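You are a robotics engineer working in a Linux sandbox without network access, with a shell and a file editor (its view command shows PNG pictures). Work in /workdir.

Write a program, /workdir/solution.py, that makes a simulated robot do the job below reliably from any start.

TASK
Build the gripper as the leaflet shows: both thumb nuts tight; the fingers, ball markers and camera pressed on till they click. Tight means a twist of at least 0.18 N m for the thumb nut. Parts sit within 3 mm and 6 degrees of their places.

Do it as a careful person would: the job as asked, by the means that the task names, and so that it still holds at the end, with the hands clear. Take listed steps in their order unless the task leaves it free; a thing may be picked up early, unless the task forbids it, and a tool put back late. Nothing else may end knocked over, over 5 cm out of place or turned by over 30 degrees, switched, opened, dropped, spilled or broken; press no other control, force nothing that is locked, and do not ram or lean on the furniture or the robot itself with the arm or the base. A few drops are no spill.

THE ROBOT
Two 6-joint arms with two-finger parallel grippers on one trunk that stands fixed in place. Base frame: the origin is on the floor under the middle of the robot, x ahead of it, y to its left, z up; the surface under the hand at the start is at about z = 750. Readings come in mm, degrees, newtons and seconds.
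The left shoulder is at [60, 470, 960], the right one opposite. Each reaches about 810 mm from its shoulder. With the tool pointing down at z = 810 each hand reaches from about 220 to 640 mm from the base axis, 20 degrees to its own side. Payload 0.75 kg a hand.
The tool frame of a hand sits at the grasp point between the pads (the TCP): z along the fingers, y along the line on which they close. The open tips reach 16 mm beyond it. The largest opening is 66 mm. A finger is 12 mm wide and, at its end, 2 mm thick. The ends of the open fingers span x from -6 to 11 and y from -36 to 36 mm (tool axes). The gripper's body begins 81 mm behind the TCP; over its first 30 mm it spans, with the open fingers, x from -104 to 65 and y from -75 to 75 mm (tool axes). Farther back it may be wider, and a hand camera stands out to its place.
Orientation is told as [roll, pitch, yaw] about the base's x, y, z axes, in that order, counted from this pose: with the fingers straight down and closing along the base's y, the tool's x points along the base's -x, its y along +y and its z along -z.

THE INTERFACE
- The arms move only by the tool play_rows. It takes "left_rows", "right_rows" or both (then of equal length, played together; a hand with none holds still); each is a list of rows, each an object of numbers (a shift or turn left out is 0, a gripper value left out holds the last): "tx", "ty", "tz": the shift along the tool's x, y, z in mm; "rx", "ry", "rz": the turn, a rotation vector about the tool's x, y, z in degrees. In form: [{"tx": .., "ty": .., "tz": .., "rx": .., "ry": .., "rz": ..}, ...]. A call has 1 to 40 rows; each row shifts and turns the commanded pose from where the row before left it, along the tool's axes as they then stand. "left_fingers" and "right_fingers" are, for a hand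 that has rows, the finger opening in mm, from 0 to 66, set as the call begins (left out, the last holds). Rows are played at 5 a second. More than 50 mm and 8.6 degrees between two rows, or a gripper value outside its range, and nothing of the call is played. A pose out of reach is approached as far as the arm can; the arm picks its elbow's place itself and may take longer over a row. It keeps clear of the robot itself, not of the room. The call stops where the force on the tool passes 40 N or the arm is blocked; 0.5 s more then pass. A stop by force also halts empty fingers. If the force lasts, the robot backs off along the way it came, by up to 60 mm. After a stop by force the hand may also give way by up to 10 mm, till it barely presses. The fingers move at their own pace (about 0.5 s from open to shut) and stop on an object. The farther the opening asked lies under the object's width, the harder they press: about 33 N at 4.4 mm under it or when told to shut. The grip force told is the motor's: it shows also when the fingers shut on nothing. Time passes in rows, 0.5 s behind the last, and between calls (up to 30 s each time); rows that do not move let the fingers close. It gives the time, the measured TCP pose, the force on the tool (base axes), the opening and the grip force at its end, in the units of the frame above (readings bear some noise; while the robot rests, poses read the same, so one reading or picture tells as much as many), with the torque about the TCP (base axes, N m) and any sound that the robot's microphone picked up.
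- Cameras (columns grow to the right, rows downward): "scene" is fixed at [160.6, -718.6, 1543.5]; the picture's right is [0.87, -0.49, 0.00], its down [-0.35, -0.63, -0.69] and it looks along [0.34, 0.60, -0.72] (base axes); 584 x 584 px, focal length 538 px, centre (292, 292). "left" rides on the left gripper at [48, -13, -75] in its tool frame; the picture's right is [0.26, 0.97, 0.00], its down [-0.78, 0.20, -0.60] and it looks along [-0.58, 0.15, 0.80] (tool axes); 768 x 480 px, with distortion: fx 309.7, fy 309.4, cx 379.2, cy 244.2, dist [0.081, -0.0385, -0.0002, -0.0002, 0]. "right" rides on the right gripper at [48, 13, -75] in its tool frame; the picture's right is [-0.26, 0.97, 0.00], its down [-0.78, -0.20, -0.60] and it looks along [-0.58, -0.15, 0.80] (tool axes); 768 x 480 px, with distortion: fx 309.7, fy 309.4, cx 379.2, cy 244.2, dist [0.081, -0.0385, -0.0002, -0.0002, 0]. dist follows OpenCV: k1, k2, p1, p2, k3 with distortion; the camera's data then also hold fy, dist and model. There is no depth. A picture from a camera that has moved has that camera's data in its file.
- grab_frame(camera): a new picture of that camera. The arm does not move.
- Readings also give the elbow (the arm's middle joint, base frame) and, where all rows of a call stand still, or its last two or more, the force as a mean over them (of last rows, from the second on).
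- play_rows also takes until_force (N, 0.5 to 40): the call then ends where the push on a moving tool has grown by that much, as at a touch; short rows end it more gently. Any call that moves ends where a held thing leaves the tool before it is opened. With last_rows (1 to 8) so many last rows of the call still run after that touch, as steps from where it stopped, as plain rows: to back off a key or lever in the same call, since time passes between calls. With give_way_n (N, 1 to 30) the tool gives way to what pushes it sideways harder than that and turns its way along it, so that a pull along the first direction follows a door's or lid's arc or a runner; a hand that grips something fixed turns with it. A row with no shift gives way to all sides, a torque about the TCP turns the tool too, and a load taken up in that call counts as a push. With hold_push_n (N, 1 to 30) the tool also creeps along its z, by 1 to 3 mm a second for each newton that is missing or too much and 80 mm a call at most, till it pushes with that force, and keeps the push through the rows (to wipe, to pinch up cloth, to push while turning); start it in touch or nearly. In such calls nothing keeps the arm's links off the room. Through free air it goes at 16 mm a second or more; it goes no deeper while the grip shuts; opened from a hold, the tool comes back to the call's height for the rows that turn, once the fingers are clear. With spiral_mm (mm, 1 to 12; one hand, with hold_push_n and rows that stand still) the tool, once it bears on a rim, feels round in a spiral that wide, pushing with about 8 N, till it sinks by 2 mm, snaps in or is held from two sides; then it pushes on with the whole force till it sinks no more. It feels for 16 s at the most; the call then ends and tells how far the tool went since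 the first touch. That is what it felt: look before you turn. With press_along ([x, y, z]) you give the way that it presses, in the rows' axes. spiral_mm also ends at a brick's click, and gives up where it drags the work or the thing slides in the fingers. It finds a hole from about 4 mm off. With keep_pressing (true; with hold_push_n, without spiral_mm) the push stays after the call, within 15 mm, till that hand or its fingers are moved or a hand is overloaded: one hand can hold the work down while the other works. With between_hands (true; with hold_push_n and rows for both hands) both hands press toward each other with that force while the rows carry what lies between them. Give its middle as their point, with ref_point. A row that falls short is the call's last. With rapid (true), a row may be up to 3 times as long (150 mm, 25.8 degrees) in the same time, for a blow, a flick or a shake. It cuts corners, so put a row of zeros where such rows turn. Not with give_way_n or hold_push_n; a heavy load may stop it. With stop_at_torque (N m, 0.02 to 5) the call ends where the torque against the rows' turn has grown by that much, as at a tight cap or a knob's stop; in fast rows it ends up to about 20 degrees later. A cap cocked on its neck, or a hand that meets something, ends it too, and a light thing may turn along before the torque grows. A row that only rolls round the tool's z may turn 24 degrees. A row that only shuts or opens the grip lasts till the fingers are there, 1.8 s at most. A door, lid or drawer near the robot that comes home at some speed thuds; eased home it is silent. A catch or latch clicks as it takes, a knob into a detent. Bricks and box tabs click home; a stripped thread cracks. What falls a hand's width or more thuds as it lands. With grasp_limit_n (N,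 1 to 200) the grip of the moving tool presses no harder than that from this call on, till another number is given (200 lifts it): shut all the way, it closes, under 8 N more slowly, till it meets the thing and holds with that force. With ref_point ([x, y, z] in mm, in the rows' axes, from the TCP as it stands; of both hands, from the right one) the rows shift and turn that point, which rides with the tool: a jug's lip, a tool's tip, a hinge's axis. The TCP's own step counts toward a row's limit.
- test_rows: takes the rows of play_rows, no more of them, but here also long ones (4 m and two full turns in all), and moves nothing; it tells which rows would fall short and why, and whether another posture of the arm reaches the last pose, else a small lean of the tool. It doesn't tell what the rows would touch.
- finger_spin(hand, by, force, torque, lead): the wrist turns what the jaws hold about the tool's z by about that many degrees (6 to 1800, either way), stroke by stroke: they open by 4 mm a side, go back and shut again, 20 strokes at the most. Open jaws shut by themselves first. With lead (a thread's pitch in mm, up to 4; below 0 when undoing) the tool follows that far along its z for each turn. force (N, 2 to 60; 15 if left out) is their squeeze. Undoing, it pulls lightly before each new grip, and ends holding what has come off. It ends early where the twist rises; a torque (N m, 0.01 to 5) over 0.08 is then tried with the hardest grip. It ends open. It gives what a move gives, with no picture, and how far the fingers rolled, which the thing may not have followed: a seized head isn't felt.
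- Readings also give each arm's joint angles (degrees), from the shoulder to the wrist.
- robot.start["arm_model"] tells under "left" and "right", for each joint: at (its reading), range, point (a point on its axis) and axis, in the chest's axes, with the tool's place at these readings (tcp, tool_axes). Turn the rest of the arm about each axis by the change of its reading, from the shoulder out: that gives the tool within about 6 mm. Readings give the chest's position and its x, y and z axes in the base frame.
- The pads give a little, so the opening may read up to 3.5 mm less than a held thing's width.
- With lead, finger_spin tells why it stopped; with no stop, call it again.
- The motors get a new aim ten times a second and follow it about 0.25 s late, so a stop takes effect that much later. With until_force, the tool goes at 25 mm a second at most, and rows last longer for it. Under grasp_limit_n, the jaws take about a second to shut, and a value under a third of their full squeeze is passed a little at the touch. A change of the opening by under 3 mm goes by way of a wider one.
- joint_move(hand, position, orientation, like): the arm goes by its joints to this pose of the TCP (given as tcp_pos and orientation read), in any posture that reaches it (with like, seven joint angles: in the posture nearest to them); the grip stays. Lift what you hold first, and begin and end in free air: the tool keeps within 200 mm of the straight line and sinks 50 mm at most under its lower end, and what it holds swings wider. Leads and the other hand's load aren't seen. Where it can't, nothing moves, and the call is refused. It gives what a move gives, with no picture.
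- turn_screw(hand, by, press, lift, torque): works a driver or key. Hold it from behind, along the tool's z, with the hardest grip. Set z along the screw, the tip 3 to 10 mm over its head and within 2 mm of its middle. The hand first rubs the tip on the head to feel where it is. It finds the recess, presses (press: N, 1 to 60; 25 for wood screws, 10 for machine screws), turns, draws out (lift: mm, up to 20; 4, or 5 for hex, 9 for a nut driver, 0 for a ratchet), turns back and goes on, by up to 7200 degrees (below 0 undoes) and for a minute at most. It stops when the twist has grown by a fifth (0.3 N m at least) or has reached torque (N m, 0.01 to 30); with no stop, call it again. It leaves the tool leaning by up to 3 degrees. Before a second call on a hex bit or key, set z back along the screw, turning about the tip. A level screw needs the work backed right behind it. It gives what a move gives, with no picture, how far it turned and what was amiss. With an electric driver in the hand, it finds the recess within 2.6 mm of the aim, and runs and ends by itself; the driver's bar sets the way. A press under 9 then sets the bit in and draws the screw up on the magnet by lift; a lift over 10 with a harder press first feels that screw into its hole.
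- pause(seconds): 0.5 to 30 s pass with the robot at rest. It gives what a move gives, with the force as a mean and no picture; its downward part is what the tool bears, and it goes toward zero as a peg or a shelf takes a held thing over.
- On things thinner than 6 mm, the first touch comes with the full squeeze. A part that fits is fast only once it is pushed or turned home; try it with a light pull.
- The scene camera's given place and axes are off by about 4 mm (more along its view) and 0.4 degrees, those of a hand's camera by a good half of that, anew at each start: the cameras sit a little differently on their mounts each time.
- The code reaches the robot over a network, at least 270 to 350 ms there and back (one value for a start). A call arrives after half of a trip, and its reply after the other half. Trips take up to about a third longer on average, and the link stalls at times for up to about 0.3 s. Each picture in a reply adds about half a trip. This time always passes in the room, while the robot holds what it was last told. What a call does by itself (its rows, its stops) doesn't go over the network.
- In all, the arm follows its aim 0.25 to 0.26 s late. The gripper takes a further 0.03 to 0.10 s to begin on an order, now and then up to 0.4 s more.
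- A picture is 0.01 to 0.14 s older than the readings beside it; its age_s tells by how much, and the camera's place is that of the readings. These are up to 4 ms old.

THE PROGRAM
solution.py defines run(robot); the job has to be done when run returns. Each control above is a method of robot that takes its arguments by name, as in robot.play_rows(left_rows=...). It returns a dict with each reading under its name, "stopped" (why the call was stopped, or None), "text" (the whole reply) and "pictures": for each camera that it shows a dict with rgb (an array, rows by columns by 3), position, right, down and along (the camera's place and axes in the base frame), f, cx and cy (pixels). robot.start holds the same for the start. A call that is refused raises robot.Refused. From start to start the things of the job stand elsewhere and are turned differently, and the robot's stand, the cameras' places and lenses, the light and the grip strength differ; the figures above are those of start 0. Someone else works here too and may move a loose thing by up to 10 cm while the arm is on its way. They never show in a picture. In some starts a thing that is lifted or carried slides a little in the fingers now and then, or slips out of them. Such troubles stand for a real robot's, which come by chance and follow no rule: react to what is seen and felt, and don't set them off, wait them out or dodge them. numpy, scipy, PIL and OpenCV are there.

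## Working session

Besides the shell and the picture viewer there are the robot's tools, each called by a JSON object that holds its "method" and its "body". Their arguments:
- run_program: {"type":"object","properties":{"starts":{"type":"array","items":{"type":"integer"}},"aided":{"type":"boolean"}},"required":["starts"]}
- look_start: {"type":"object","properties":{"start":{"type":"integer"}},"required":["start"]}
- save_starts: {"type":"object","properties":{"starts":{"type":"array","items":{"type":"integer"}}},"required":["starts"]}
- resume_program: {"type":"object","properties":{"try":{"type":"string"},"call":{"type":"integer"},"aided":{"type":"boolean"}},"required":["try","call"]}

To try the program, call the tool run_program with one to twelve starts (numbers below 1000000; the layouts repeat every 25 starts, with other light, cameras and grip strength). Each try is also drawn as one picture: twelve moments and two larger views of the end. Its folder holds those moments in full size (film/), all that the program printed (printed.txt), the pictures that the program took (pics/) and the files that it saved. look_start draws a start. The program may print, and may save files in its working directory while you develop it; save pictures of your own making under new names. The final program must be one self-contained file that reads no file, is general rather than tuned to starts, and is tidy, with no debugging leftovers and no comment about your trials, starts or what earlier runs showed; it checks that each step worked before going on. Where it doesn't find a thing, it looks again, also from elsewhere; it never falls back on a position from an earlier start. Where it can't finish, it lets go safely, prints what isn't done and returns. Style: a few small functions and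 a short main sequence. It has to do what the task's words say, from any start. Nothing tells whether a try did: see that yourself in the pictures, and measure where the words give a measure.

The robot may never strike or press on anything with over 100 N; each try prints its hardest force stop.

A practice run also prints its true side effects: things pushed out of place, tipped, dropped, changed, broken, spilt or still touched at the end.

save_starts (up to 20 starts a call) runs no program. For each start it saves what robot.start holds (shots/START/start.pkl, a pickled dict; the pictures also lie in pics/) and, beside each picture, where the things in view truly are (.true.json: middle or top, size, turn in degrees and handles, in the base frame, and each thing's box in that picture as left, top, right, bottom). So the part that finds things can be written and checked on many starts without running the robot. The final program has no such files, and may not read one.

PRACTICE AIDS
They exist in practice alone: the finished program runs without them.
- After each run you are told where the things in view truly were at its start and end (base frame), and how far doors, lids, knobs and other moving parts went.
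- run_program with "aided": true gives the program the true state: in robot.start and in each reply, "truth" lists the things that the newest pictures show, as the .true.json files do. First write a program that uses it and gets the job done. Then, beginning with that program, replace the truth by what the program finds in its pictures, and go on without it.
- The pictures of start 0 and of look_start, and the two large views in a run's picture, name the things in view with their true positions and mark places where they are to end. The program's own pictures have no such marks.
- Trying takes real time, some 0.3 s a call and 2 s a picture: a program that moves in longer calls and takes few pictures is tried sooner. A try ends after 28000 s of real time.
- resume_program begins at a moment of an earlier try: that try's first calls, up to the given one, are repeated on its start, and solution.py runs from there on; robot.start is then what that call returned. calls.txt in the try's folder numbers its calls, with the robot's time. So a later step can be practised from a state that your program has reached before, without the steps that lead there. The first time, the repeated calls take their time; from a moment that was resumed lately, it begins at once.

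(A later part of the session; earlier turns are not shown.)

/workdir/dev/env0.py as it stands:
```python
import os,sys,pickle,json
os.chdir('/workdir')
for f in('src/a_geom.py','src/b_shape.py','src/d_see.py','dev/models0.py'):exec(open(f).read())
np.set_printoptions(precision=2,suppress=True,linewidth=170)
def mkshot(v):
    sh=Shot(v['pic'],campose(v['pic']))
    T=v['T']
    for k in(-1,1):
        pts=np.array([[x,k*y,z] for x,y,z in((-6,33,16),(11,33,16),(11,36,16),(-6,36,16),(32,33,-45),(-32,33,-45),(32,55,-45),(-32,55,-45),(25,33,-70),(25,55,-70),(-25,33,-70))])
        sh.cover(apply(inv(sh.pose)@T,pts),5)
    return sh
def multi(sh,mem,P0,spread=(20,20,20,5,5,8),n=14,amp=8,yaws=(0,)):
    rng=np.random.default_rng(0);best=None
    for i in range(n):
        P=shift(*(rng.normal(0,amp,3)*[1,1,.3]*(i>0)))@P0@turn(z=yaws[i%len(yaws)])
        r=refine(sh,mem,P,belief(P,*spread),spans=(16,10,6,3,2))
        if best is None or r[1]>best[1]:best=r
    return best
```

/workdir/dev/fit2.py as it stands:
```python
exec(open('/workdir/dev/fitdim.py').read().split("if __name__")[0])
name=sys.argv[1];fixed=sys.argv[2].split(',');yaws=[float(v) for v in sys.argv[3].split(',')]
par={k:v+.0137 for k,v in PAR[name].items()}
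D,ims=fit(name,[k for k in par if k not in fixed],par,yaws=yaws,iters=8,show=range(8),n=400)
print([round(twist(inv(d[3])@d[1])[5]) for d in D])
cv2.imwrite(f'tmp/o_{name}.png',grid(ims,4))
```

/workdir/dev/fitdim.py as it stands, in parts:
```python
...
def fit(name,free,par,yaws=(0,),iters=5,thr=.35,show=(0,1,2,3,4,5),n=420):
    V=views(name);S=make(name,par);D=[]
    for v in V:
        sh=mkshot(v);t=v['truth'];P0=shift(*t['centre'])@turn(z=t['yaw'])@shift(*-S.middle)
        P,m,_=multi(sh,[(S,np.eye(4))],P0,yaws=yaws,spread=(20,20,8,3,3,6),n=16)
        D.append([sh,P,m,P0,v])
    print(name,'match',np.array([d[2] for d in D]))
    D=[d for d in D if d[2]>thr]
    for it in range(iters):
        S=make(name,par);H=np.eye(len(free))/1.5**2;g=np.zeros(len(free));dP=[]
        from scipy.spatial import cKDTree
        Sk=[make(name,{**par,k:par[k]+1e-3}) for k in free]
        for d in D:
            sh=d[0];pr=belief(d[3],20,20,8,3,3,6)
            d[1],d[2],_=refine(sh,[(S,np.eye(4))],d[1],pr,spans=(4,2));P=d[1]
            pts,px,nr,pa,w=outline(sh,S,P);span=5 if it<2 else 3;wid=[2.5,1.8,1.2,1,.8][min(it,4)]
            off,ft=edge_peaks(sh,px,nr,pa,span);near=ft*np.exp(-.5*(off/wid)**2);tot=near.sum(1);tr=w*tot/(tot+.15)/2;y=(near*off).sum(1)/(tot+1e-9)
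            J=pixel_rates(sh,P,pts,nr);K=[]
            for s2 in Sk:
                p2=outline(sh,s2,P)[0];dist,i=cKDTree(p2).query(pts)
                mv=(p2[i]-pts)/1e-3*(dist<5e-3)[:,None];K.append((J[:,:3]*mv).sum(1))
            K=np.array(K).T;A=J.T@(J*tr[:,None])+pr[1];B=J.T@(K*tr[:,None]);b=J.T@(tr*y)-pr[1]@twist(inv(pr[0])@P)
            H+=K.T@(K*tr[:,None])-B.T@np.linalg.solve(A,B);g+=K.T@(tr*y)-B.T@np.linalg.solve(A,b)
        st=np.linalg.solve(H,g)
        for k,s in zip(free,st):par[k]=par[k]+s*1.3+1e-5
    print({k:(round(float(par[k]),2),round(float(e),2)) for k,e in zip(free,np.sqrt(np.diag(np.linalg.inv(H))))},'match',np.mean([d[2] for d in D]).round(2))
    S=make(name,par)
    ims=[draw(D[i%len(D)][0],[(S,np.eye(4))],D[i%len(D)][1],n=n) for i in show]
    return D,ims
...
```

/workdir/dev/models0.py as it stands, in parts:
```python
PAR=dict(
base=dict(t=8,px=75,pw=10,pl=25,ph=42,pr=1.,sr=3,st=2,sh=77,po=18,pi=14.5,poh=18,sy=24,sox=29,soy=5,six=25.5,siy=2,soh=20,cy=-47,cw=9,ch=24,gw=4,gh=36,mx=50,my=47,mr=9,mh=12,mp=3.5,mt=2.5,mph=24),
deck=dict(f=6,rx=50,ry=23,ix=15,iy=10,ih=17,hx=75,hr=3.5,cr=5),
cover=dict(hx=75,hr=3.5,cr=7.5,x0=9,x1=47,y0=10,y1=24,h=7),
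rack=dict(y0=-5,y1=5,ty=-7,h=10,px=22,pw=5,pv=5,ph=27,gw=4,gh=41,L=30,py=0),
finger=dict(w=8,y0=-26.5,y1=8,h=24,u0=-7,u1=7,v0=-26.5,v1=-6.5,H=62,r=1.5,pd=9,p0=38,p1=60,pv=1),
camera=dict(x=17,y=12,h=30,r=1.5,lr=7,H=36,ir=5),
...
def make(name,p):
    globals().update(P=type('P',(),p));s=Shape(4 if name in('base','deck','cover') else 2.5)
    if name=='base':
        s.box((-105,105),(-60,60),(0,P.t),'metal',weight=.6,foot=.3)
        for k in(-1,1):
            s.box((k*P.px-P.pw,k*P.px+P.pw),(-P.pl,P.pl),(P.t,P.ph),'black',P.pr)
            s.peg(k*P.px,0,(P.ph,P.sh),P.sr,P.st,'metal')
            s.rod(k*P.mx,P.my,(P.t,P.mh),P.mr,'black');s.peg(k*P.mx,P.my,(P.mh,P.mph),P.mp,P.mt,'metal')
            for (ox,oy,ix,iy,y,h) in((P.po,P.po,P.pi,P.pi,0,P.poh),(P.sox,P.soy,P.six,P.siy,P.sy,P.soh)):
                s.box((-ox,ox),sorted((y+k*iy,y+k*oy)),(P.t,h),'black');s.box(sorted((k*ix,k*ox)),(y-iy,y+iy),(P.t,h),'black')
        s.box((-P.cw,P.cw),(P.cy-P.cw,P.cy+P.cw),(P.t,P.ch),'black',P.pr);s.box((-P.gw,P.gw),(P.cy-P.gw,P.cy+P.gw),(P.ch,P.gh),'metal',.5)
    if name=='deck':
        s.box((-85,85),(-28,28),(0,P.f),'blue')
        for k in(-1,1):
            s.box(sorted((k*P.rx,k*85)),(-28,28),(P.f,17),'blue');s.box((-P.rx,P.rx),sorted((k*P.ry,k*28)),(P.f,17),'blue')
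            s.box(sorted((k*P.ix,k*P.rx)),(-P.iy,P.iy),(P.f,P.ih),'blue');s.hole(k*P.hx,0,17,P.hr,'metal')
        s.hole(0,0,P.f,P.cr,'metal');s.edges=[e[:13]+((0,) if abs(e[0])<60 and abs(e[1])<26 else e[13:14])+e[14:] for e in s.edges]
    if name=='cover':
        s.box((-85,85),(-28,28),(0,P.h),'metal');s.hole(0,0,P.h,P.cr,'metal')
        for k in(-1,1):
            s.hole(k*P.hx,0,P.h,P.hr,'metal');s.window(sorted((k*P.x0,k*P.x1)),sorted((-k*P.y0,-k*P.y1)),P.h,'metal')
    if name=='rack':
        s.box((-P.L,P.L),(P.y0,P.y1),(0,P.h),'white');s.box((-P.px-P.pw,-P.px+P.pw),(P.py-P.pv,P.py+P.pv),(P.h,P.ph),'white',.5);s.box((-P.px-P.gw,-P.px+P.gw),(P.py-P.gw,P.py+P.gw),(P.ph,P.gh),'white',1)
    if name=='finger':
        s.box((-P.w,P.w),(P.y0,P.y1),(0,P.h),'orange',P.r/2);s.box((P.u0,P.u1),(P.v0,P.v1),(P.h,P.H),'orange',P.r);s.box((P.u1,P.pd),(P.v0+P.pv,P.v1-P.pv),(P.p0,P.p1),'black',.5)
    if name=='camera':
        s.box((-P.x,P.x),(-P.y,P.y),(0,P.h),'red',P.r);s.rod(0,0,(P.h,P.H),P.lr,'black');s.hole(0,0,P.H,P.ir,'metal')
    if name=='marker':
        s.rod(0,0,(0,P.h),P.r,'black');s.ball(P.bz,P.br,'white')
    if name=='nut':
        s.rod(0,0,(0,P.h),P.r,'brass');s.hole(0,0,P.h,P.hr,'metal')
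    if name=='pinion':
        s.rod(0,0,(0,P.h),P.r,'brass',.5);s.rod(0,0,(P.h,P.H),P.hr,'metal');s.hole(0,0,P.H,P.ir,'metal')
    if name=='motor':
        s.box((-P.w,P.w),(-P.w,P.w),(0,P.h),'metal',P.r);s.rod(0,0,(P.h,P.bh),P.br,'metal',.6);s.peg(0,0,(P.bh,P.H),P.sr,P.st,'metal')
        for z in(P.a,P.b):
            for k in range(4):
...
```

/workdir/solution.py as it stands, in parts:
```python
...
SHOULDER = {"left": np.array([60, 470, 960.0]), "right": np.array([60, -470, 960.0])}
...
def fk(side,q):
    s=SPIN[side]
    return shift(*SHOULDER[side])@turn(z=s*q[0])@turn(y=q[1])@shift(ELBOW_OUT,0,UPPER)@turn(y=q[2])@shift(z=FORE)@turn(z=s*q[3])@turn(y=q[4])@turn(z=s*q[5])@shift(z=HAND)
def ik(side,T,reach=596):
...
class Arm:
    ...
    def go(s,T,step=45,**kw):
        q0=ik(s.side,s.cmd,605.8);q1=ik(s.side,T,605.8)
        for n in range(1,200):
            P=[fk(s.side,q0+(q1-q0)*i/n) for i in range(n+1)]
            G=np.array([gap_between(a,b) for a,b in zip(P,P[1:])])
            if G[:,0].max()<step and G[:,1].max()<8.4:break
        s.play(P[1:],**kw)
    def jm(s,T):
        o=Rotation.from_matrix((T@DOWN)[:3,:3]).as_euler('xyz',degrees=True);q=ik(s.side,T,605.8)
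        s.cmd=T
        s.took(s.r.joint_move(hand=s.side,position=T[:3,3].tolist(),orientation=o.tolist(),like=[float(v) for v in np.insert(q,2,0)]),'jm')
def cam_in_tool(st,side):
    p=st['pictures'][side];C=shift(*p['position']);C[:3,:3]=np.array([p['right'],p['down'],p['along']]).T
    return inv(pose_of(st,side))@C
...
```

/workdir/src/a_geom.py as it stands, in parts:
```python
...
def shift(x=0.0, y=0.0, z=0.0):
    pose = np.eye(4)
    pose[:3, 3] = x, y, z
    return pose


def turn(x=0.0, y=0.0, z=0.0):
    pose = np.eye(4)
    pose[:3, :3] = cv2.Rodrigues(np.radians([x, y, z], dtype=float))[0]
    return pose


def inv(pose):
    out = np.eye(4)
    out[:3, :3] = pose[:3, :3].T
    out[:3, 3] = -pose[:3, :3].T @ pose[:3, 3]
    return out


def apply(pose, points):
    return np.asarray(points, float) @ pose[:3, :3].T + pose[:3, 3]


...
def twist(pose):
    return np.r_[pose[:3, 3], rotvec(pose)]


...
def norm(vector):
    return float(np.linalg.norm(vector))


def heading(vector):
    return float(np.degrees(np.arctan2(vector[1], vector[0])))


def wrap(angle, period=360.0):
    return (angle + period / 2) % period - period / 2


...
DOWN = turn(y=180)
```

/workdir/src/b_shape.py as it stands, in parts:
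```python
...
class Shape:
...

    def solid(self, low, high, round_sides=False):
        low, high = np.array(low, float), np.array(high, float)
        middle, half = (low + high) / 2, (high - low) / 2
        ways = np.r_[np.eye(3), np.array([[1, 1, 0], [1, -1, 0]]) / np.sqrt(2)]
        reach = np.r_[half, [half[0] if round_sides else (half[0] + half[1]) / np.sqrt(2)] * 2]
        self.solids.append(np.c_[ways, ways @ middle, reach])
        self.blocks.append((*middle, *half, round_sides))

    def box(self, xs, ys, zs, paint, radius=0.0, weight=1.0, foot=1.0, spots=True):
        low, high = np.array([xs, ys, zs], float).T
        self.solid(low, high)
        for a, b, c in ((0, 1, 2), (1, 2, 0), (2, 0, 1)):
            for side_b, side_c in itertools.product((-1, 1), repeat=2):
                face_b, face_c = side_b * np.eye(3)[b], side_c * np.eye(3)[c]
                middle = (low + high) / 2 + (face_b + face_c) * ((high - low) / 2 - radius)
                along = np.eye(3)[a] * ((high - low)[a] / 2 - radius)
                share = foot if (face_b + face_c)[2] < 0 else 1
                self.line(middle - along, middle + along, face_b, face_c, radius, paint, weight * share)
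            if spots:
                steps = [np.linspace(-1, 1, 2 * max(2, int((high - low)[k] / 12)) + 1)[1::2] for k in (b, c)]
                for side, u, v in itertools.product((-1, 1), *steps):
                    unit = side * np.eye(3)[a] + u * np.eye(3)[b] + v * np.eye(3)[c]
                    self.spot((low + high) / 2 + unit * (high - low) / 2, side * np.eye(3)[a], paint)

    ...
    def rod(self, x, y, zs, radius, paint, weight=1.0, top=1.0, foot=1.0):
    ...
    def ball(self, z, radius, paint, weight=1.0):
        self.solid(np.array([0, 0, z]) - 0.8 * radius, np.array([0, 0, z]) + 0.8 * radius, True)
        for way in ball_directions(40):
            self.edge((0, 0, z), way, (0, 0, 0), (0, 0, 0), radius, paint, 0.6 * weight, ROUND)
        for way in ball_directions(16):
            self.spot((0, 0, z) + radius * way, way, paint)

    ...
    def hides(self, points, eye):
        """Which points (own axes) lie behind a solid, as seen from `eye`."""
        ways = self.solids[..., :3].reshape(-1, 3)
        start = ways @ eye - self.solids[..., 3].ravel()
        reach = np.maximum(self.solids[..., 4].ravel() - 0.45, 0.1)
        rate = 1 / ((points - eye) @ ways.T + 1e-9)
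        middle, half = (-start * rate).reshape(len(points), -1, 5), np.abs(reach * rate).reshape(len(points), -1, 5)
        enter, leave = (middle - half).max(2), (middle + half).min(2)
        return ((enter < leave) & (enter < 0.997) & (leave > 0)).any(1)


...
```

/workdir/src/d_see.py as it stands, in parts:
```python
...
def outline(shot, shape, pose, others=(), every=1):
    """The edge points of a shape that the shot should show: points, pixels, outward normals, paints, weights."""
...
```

View /workdir/tmp/o.png

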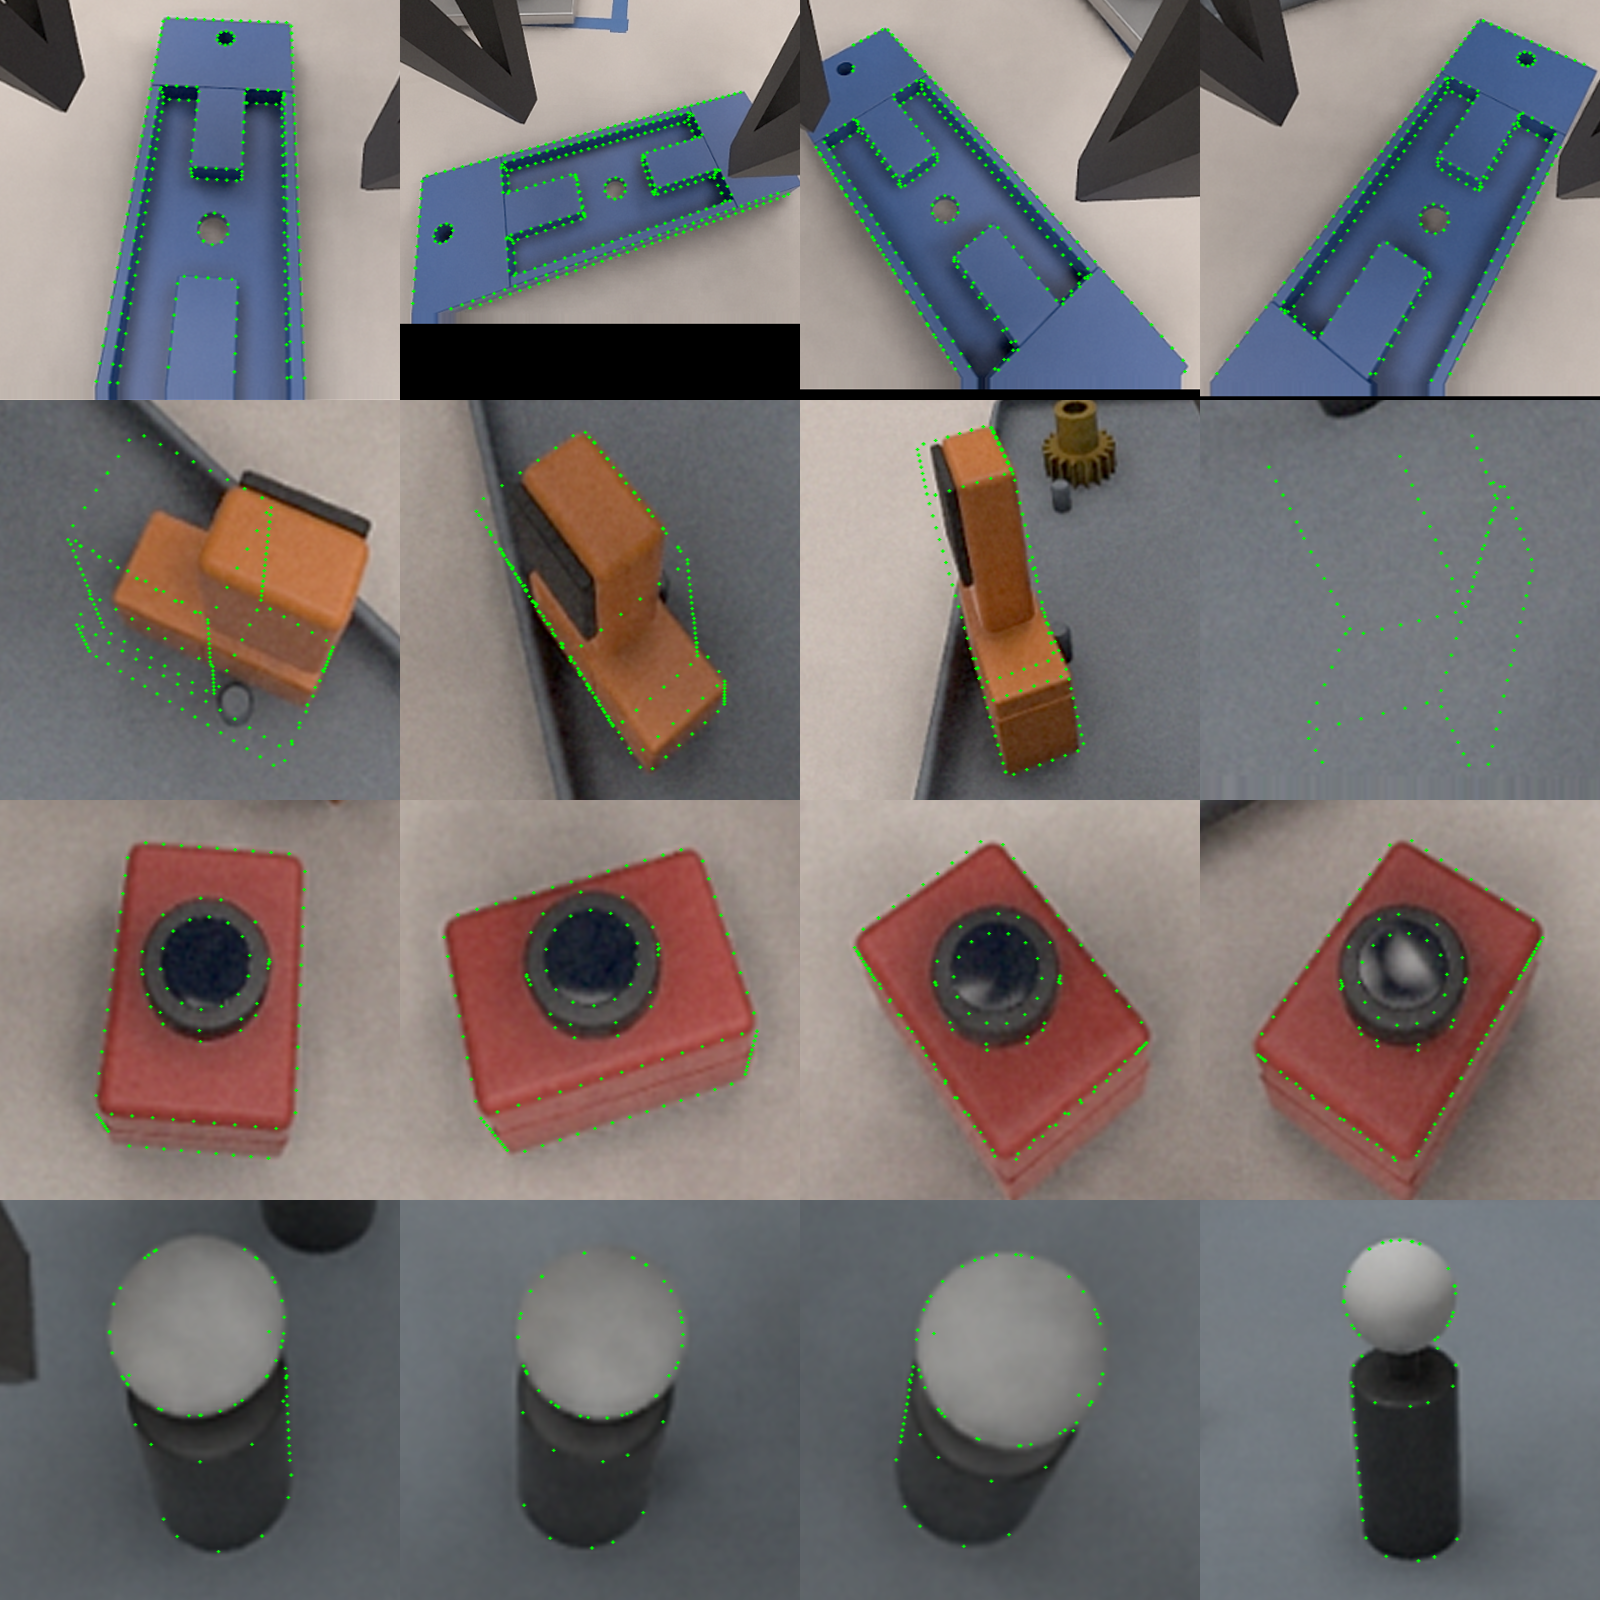

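```bash
cd /workdir; python3 - <<'E'
s=open('src/b_shape.py').read()
s=s.replace('''    def solid(self, low, high, round_sides=False):''','''    def solid(self, low, high, round_sides=False, radius=0.0):''')
s=s.replace('''        self.solids.append(np.c_[ways, ways @ middle, reach])''','''        core = reach * np.where(round_sides, (0.92, 0.92, 1, 0.92, 0.92), 1) - 0.35 - 0.6 * radius
        self.solids.append(np.c_[ways, ways @ middle, reach, np.maximum(core, 0.1)])''')
s=s.replace('''        self.solid(low, high)
        for a, b, c''','''        self.solid(low, high, radius=radius)
        for a, b, c''')
s=s.replace('''        reach = np.maximum(self.solids[..., 4].ravel() - 0.45, 0.1)
''','''        reach = self.solids[..., 5].ravel()
''')
s=s.replace("0.8 * radius, np.array([0, 0, z]) + 0.8 * radius, True)","0.72 * radius, np.array([0, 0, z]) + 0.72 * radius, True)")
open('src/b_shape.py','w').write(s)
s=open('dev/models0.py').read()
s=s.replace("base=dict(t=8,px=75,pw=10,pl=25,ph=42,pr=1.,sr=3,st=2,sh=77,po=18,pi=14.5,poh=18,sy=24,sox=29,soy=5,six=25.5,siy=2,soh=20,cy=-47,cw=9,ch=24,gw=4,gh=36,mx=50,my=47,mr=9,mh=12,mp=3.5,mt=2.5,mph=24)",
"base=dict(X=104,Y=59,t=8,px=75,pw=10,pl=28,ph=42,pr=1.,sr=3,st=2,sh=75,po=18,pi=14.7,poh=18.5,sy=23.5,sox=28.5,soy=5,six=25.6,siy=2.1,soh=18.5,cy=-46,cw=9,ch=26,gw=5,gt=3.8,gh=41,mx=50,my=47,mr=9,mh=11.5,mp=3.5,mt=2.6,mph=23)")
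s=s.replace("s.box((-105,105),(-60,60),(0,P.t)","s.box((-P.X,P.X),(-P.Y,P.Y),(0,P.t)")
s=s.replace("s.box((-P.gw,P.gw),(P.cy-P.gw,P.cy+P.gw),(P.ch,P.gh),'metal',.5)","s.box((-P.gw,P.gw),(P.cy-P.gw,P.cy+P.gw),(P.ch,P.gh-3),'metal',.5);s.box((-P.gt,P.gt),(P.cy-P.gt,P.cy+P.gt),(P.gh-.6,P.gh),'metal',0,foot=0)")
s=s.replace("finger=dict(w=8,y0=-26.5,y1=8,h=24,u0=-7,u1=7,v0=-26.5,v1=-6.5,H=62,r=1.5,pd=9,p0=38,p1=60,pv=1)","finger=dict(w=8,y0=-27,y1=8,h=22,u0=-6,u1=6,v0=-26.5,v1=-8,H=62,r=1.5,pd=8,p0=38,p1=61,pv=.5)")
s=s.replace("s.rod(0,0,(0,P.h),P.r,'black');s.ball","s.rod(0,0,(0,P.h),P.r,'black');s.rod(0,0,(P.h,P.bz-6),2.5,'black',.5,top=0);s.ball")
s=s.replace("hx=75,hr=3.5,cr=5","hx=75,hr=3.7,cr=5.2").replace("ry=23,ix=15,iy=10","ry=24.3,ix=17.2,iy=9")
open('dev/models0.py','w').write(s)
s=open('dev/fitdim.py').read()
s=s.replace("P,m,_=multi(sh,[(S,np.eye(4))],P0,yaws=yaws,spread=(20,20,8,3,3,6),n=16)","""best=None
        for y in yaws:
            P1=shift(*t['centre'])@turn(z=t['yaw']+y)@shift(*-S.middle)
            r=multi(sh,[(S,np.eye(4))],P1,spread=(20,20,8,3,3,6),n=16 if name=='base' else 30)
            if best is None or r[1]>best[1]:best=r;P0=P1
        P,m,_=best""")
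s=s.replace("span=5 if it<2 else 3;","span=5 if it<2 else 3\n            if len(pts)<20:continue\n            ")
s=s.replace("D.append([sh,P,m,P0,v])","if len(outline(sh,S,P)[0])>25:D.append([sh,P,m,P0,v])")
open('dev/fitdim.py','w').write(s)
s=open('dev/fit2.py').read()
s=s.replace("print([round(twist(inv(d[3])@d[1])[5]) for d in D])","print([round(wrap(heading(d[1][:3,0])-d[4]['truth']['yaw'])) for d in D]);pickle.dump([d[1:4]+[{k:v for k,v in d[4].items() if k!='pic'},d[0].pose] for d in D],open(f'tmp/fit_{name}.pkl','wb'))")
s=s.replace("D,ims=fit(name,[k for k in par if k not in fixed],par,yaws=yaws,iters=8,show=range(8),n=400)","D,ims=fit(name,[k for k in par if k not in fixed],par,yaws=yaws,iters=10,show=range(0,16,2),n=400,thr=float(sys.argv[4]) if len(sys.argv)>4 else .35)")
open('dev/fit2.py','w').write(s)
E
(python3 dev/fit2.py base px,t,pr 0,180 ; python3 dev/fit2.py marker bz 0 .5; python3 dev/fit2.py deck hx 0 .5) > tmp/a.txt 2>&1 &
(python3 dev/fit2.py rack L,gh,y1 0,180 ; python3 dev/fit2.py finger H,w,y1 0,90,180,270 .45;python3 dev/fit2.py cover h 0 .6) > tmp/b.txt 2>&1; wait; cat tmp/a.txt tmp/b.txt;python3 -c "
import cv2,numpy as np
L=[cv2.imread(f'tmp/o_{n}.png') for n in ('rack','finger')]
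cv2.imwrite('tmp/o.png',np.vstack(L))"
```

```text
base match [0.75 0.81 0.72 0.75 0.8  0.8  0.74 0.78 0.75 0.72 0.78 0.72 0.79 0.74 0.81 0.8  0.81 0.7  0.76 0.76 0.75 0.7  0.73 0.71 0.79 0.71 0.65]
{'X': (103.86, 0.08), 'Y': (58.75, 0.05), 'pw': (9.66, 0.03), 'pl': (27.73, 0.04), 'ph': (41.51, 0.09), 'sr': (2.85, 0.03), 'st': (2.01, 0.06), 'sh': (72.91, 0.14), 'po': (17.64, 0.03), 'pi': (14.79, 0.03), 'poh': (18.63, 0.1), 'sy': (23.47, 0.03), 'sox': (28.38, 0.06), 'soy': (5.03, 0.04), 'six': (25.53, 0.15), 'siy': (2.14, 0.04), 'soh': (18.43, 0.11), 'cy': (-46.01, 0.06), 'cw': (8.99, 0.04), 'ch': (25.81, 0.17), 'gw': (5.16, 0.05), 'gt': (3.54, 0.07), 'gh': (39.99, 0.18), 'mx': (50.0, 0.05), 'my': (47.01, 0.06), 'mr': (8.92, 0.06), 'mh': (11.32, 0.17), 'mp': (3.52, 0.07), 'mt': (2.64, 0.06), 'mph': (22.55, 0.16)} match 0.8
[-1, -1, -1, -1, -1, -1, -1, -4, -4, -4, -4, -4, -4, -4, 0, 0, 0, 0, 0, 1, 1, 1, 1, 1, 1, 1, 0]
marker match [0.55 0.67 0.56 0.63 0.13 0.16 0.77 0.77 0.36 0.26 0.28 0.32 0.27 0.3  0.12 0.19]
{'r': (7.82, 0.17), 'h': (29.85, 0.36), 'br': (7.83, 0.18)} match 0.7
[0, 0, 0, 0, 0, 0]
deck match [0.8  0.79 0.78 0.82 0.86 0.86 0.84 0.89 0.72 0.67 0.75 0.8  0.83 0.71 0.76 0.83 0.83 0.74 0.68 0.7  0.71 0.74 0.27 0.68 0.71 0.45 0.63 0.6  0.64 0.67 0.35 0.7  0.63
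 0.78]
{'f': (6.21, 0.06), 'rx': (50.13, 0.04), 'ry': (24.35, 0.02), 'ix': (17.3, 0.04), 'iy': (9.04, 0.02), 'ih': (16.89, 0.08), 'hr': (3.73, 0.03), 'cr': (5.23, 0.04)} match 0.75
[-2, -2, -2, -2, -2, -2, -2, -2, -3, -3, -2, -3, -3, -2, -2, -3, -3, 5, 5, 5, 5, 5, 7, 6, 6, 6, 5, 6, 6, 6, 6]
rack match [0.68 0.72 0.5  0.55 0.67 0.64 0.47 0.66 0.73 0.58 0.59 0.6  0.53 0.69 0.6  0.59 0.59 0.61 0.61 0.55 0.61 0.5  0.5  0.53]
{'y0': (-5.2, 0.06), 'ty': (-6.99, 1.5), 'h': (9.99, 0.13), 'px': (20.3, 0.11), 'pw': (5.27, 0.06), 'pv': (5.57, 0.05), 'ph': (26.39, 0.16), 'gw': (4.26, 0.03), 'py': (-0.64, 0.09)} match 0.64
[179, 179, 180, 179, -1, 179, 179, 180, 180, 179, 180, 179, -180, 178, -180, -180, -5, 178, 177, 177, 177, 178, 177, 177]
finger match [0.63 0.61 0.55 0.55 0.57 0.76 0.61 0.76 0.56 0.56 0.57 0.67 0.66 0.75 0.64]
{'y0': (-26.98, 0.25), 'h': (22.04, 0.21), 'u0': (-6.01, 0.13), 'u1': (5.64, 0.12), 'v0': (-26.93, 0.26), 'v1': (-7.64, 0.19), 'r': (0.59, 0.27), 'pd': (8.2, 0.12), 'p0': (36.68, 0.28), 'p1': (61.61, 0.21), 'pv': (0.75, 0.11)} match 0.71
[-178, -178, -178, -178, -177, -177, -177, -179, -175, -176, -176, -178, -176, -175, -177]
cover match [0.98 0.96 0.7  0.92 0.95 0.86 0.76 0.97 0.91 0.76 0.73 0.94 0.91 0.94 0.9  0.74 0.79 0.94]
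{'hx': (74.99, 0.08), 'hr': (3.63, 0.05), 'cr': (7.71, 0.05), 'x0': (8.98, 0.07), 'x1': (46.95, 0.08), 'y0': (10.14, 0.04), 'y1': (24.56, 0.05)} match 0.9
[-1, -1, -1, -1, -1, 0, -1, -2, -1, -1, -1, -2, -1, -1, -2, -1, -1, -1]
```

View /workdir/tmp/o.png

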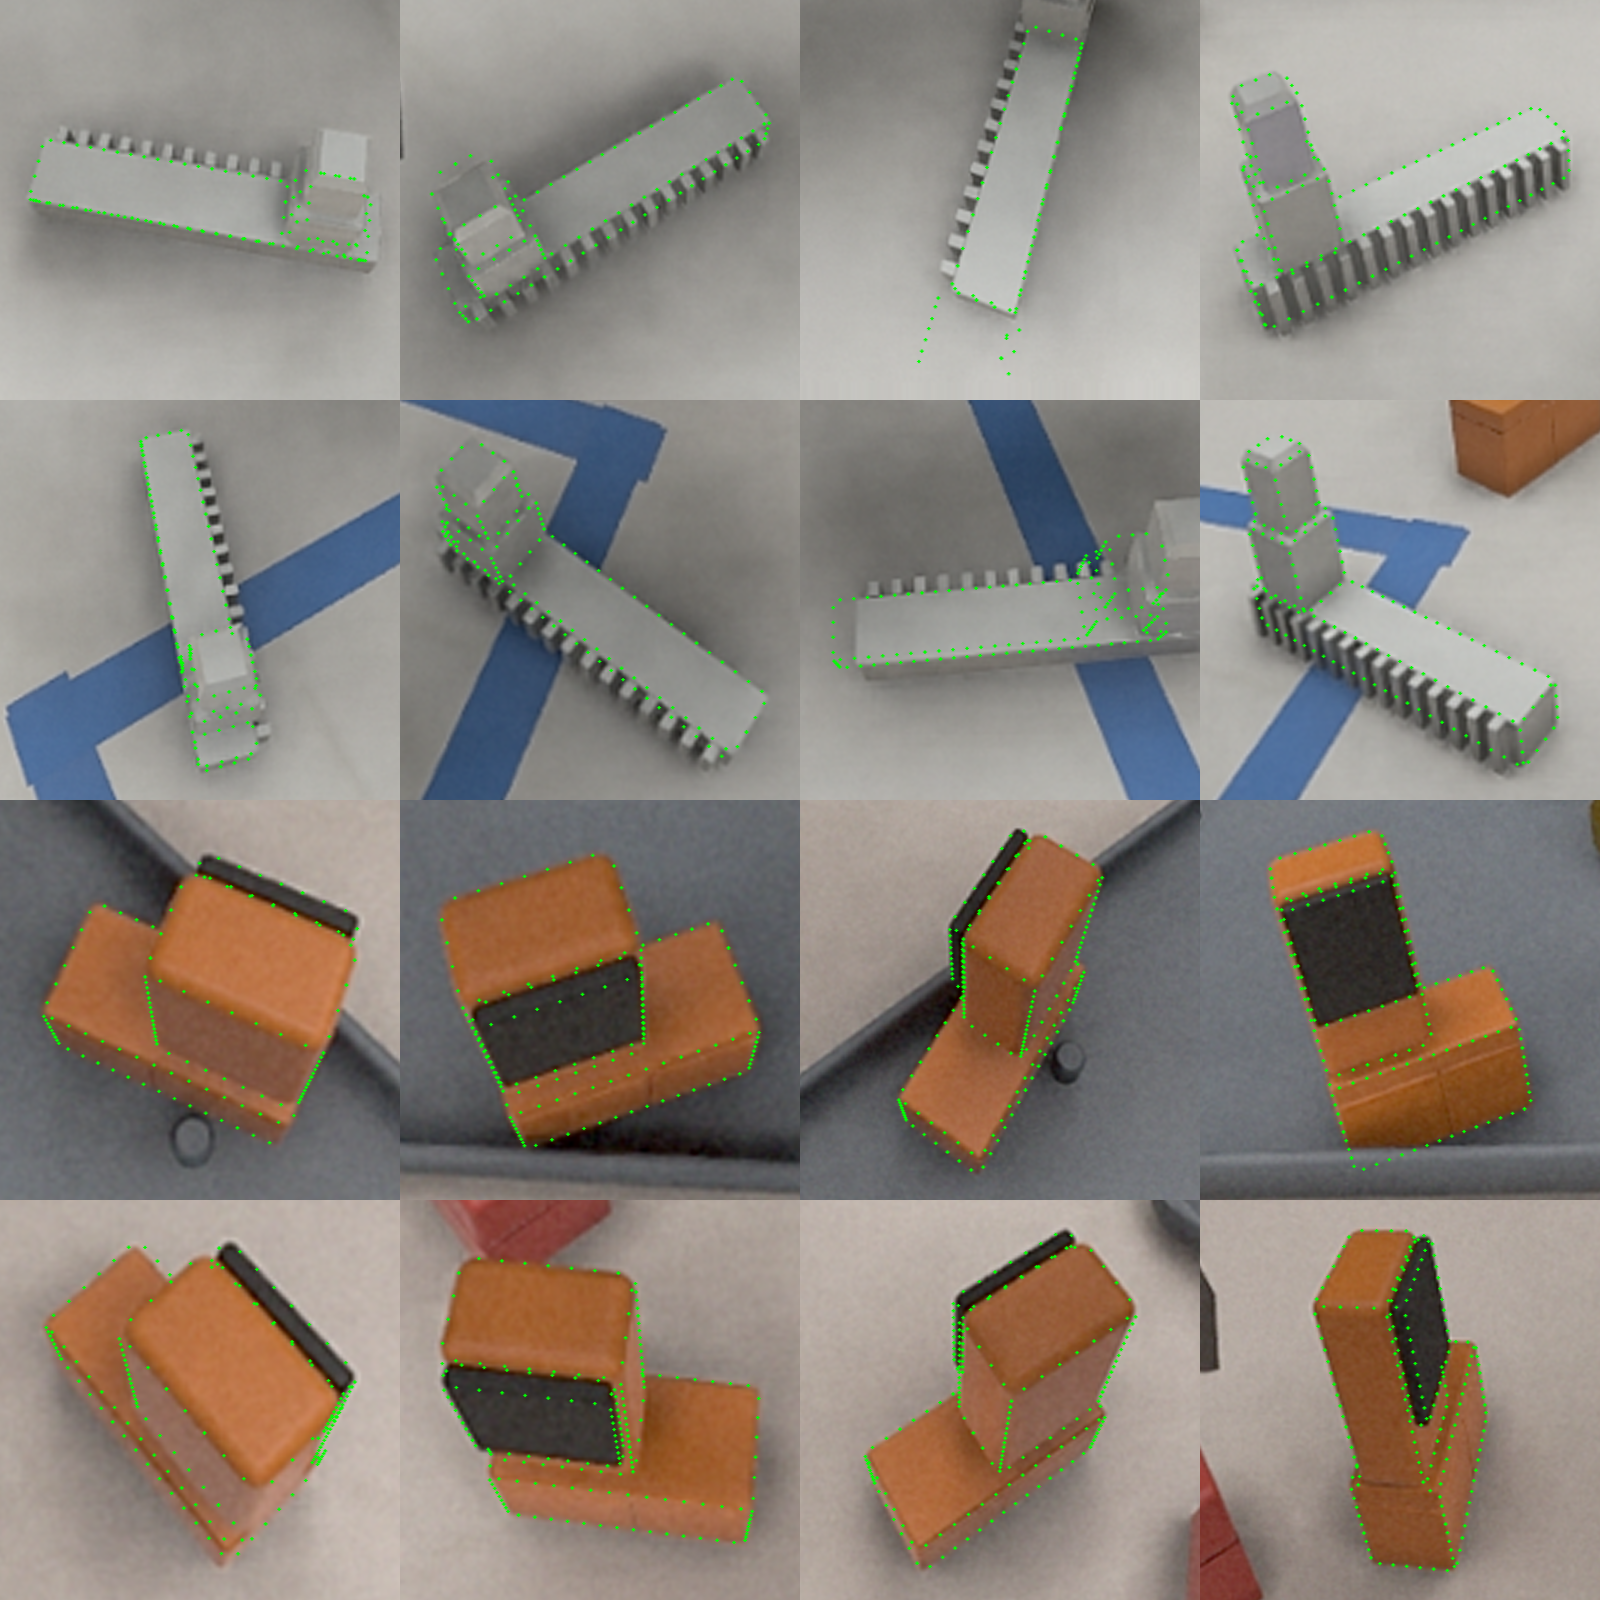

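```bash
cd /workdir; python3 - <<'E'
s=open('dev/models0.py').read()
s=s.replace("base=dict(X=104,Y=59,t=8,px=75,pw=10,pl=28,ph=42,pr=1.,sr=3,st=2,sh=75,po=18,pi=14.7,poh=18.5,sy=23.5,sox=28.5,soy=5,six=25.6,siy=2.1,soh=18.5,cy=-46,cw=9,ch=26,gw=5,gt=3.8,gh=41,mx=50,my=47,mr=9,mh=11.5,mp=3.5,mt=2.6,mph=23)",
"base=dict(X=105,Y=60,t=9.5,R=2,px=75,pw=10,pl=28,ph=43.5,pr=1.,sr=3,st=2,sh=76,po=17.7,pi=14.7,poh=20,sy=23.5,sox=28.5,soy=5,six=25.6,siy=2.1,soh=20,cy=-46,cw=9,ch=28,gw=5,gt=3.6,gh=42,mx=50,my=47,mr=9,mh=13.5,mp=3.5,mt=2.6,mph=25)")
s=s.replace("(0,P.t),'metal',weight=.6,foot=.3)","(0,P.t),'metal',P.R,weight=.6,foot=.6)")
s=s.replace("rack=dict(y0=-5,y1=5,ty=-7,h=10,px=22,pw=5,pv=5,ph=27,gw=4,gh=41,L=30,py=0)","rack=dict(y0=-5.3,y1=6,ty=-7.5,h=10,px=20,pw=5.2,pv=5.5,ph=26.3,gw=4.2,gt=2.8,gh=41,L=30,py=0,tw=.9,t0=-27.2,tp=4.19,th=9.8)")
s=s.replace("(P.ph,P.gh),'white',1)","""(P.ph,P.gh-3),'white',.5);s.box((-P.px-P.gt,-P.px+P.gt),(P.py-P.gt,P.py+P.gt),(P.gh-.6,P.gh),'white',0,foot=0)
        for k in range(14):s.box((P.t0+k*P.tp-P.tw,P.t0+k*P.tp+P.tw),(P.ty,P.y0),(0,P.th),'white',weight=.5,foot=.3)""")
s=s.replace("finger=dict(w=8,y0=-27,y1=8,h=22,u0=-6,u1=6,v0=-26.5,v1=-8,H=62,r=1.5,pd=8,p0=38,p1=61,pv=.5)","finger=dict(w=8,y0=-27,y1=8,h=22,u0=-6,u1=6,v0=-27,v1=-7.6,H=62,r=1.,pd=8.3,p0=37,p1=61.3,pv=.7)")
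open('dev/models0.py','w').write(s)
s=open('dev/fitdim.py').read()
s=s.replace("P1=shift(*t['centre'])@turn(z=t['yaw']+y)@shift(*-S.middle)","P1=shift(*t['centre'])@turn(z=t['yaw']+y)@shift(*-S.middle*((1,0,1) if name=='rack' else 1))")
s=s.replace("n=16 if name=='base' else 30)","n=16 if name=='base' else 60,amp=8 if name=='base' else 5)")
open('dev/fitdim.py','w').write(s)
E
(python3 dev/fit2.py base px,pr,X,Y 0,180 ) > tmp/a.txt 2>&1 &
(python3 dev/fit2.py rack L,gh,y1 180 .5) > tmp/b.txt 2>&1; wait; cat tmp/a.txt tmp/b.txt;python3 -c "
import cv2,numpy as np
L=[cv2.imread(f'tmp/o_{n}.png') for n in ('rack',)]
cv2.imwrite('tmp/o.png',np.vstack(L))"
```

```text
base match [0.76 0.82 0.71 0.72 0.8  0.81 0.73 0.8  0.76 0.72 0.77 0.72 0.8  0.73 0.79 0.76 0.8  0.7  0.75 0.76 0.75 0.7  0.74 0.72 0.77 0.71 0.67]
{'t': (9.73, 0.41), 'R': (2.26, 0.15), 'pw': (9.65, 0.03), 'pl': (27.72, 0.04), 'ph': (43.23, 0.41), 'sr': (2.84, 0.03), 'st': (2.02, 0.06), 'sh': (74.6, 0.42), 'po': (17.69, 0.03), 'pi': (14.79, 0.03), 'poh': (20.36, 0.41), 'sy': (23.38, 0.03), 'sox': (28.4, 0.06), 'soy': (5.05, 0.04), 'six': (25.51, 0.15), 'siy': (2.13, 0.04), 'soh': (20.1, 0.41), 'cy': (-46.14, 0.06), 'cw': (9.0, 0.04), 'ch': (27.6, 0.43), 'gw': (5.16, 0.05), 'gt': (3.56, 0.07), 'gh': (41.71, 0.43), 'mx': (50.02, 0.05), 'my': (46.92, 0.06), 'mr': (8.93, 0.06), 'mh': (12.9, 0.43), 'mp': (3.51, 0.07), 'mt': (2.64, 0.06), 'mph': (24.22, 0.43)} match 0.79
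[-1, -1, -1, -1, -1, -1, -1, -4, -4, -4, -4, -4, -4, -4, 0, 0, 0, 0, 0, 1, 1, 1, 1, 1, 1, 1, 0]
rack match [0.55 0.61 0.59 0.62 0.65 0.68 0.61 0.62 0.66 0.65 0.59 0.63 0.56 0.67 0.68 0.68 0.55 0.5  0.6  0.55 0.58 0.55 0.55 0.49]
{'y0': (-4.62, 0.05), 'ty': (-7.25, 0.07), 'h': (9.52, 0.13), 'px': (20.0, 0.1), 'pw': (5.42, 0.06), 'pv': (5.66, 0.06), 'ph': (25.58, 0.15), 'gw': (4.24, 0.04), 'gt': (3.13, 0.05), 'py': (0.1, 0.09), 'tw': (0.69, 0.04), 't0': (-27.65, 0.08), 'tp': (4.48, 0.03), 'th': (9.28, 0.15)} match 0.63
[180, 179, 179, 179, 179, 179, -178, 180, 180, 180, 180, 179, 180, 179, 179, -178, 176, 177, 177, 178, 176, 180]
```

View /workdir/tmp/o.png

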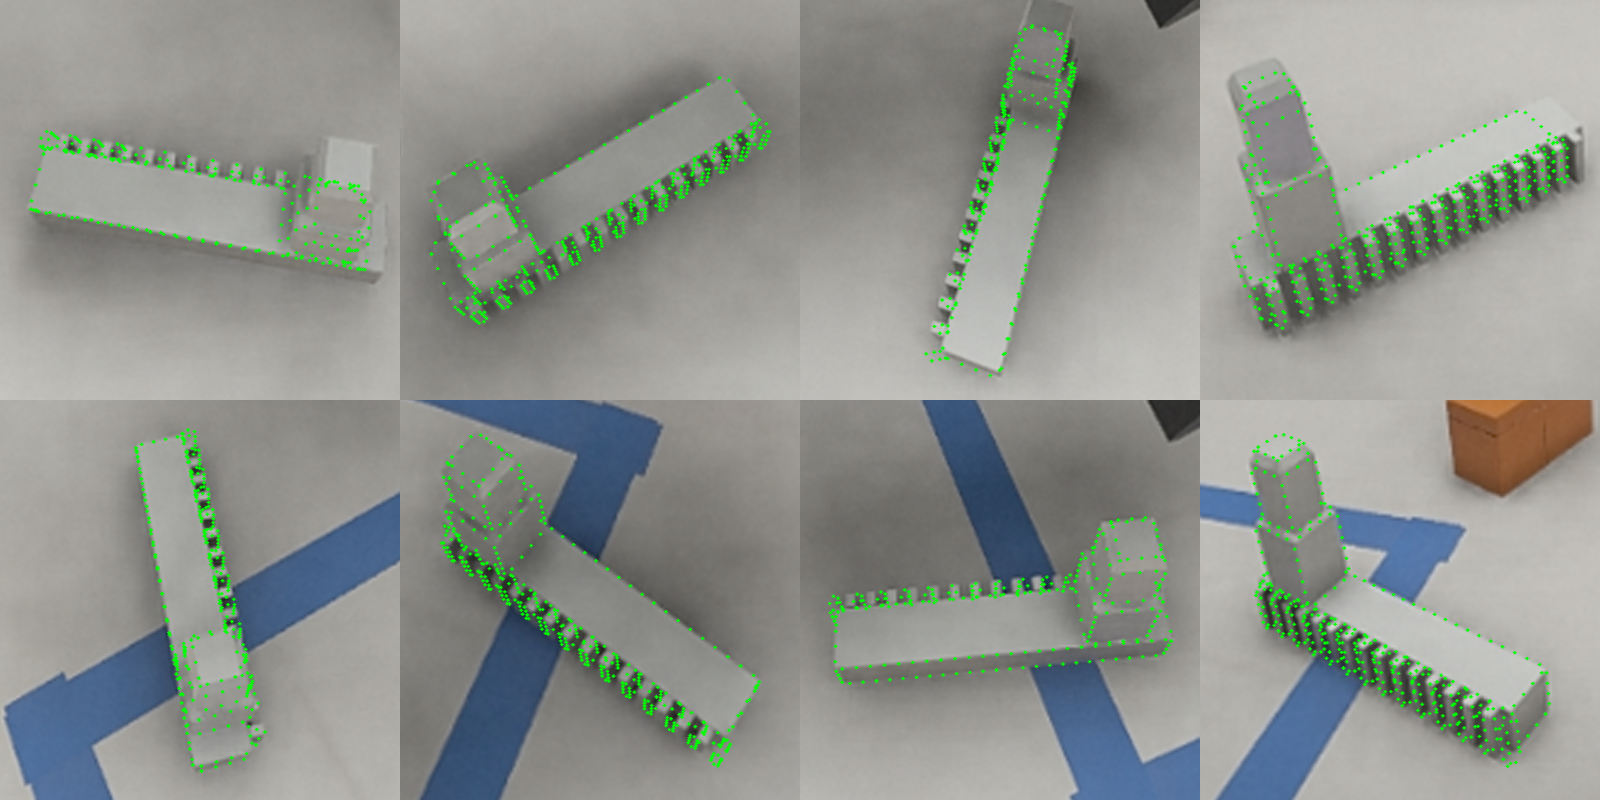

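```bash
cd /workdir; cat > tmp/main.py <<'E'
def run(robot):
    st=robot.start;tr={}
    for t in st['truth']:tr.setdefault(t['name'],t)
    arms={s:Arm(robot,s) for s in('left','right')};rng=np.random.default_rng(int(abs(st['left_tcp_pos'][0]*10)))
    park={s:shift(250,k*500,1080)@DOWN for s,k in(('left',1),('right',-1))}
    for s in arms:arms[s].jm(park[s])
    V=[]
    for s in arms:
        a=arms[s];X=cam_in_tool(st,s)
        names=['gripper base']*3+(['guide deck','slotted cover'] if s=='left' else ['gripper finger','wrist camera'])
        cand=[]
        while len(cand)<55:
            nm=names[len(cand)%5]
            if nm not in tr:nm='gripper base'
            c=np.array(tr[nm]['centre'])
            az=heading(c-SHOULDER[s]);tilt=rng.uniform(0,45)
            R=turn(z=az+rng.uniform(-50,50))@turn(y=-tilt)@DOWN@turn(z=rng.uniform(-180,180))
            ray=(R@X)[:3,:3]@np.array([rng.uniform(-.3,.3),rng.uniform(-.45,-.25),1])
            d=rng.uniform(130,260) if nm=='gripper base' else rng.uniform(110,190)
            C=R@X;C[:3,3]=c-ray*d;T=C@inv(X)
            low=apply(T,[[0,0,16],[-104,0,-100],[65,0,-75],[0,75,-81],[0,-75,-81]])[:,2].min()
            if low<865 or T[0,3]>570 or T[0,3]<230 or ik(s,T) is None or -ray[2]/norm(ray)<.55:continue
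            cand.append((nm,T,ik(s,T)))
        q=ik(s,a.cmd,605.8)
        while cand:
            i=int(np.argmin([np.abs((c[2]-q)*[3,3,3,1,1,.5]).sum() for c in cand]));nm,T,q=cand.pop(i)
            q0=ik(s,a.cmd,605.8)
            if min(fk(s,q0+(q-q0)*f)[2,3] for f in np.linspace(0,1,12))<860:continue
            a.go(T);r=robot.grab_frame(camera=s)
            t=[t for t in r.get('truth',[]) if t['name']==nm]
            if t:V.append(dict(name=nm,side=s,T=a.T,cmd=a.cmd,pic=r['pictures'][s],truth=min(t,key=lambda u:norm(np.array(u['centre'])-tr[nm]['centre'])),read={k:v for k,v in a.last.items() if k not in('pictures','text')}))
        a.jm(park[s])
    pickle.dump(V,open('V.pkl','wb'));print(len(V))
E
cat src/a_geom.py dev/old_arm.py tmp/main.py > solution.py
```

```text
(no output)
```

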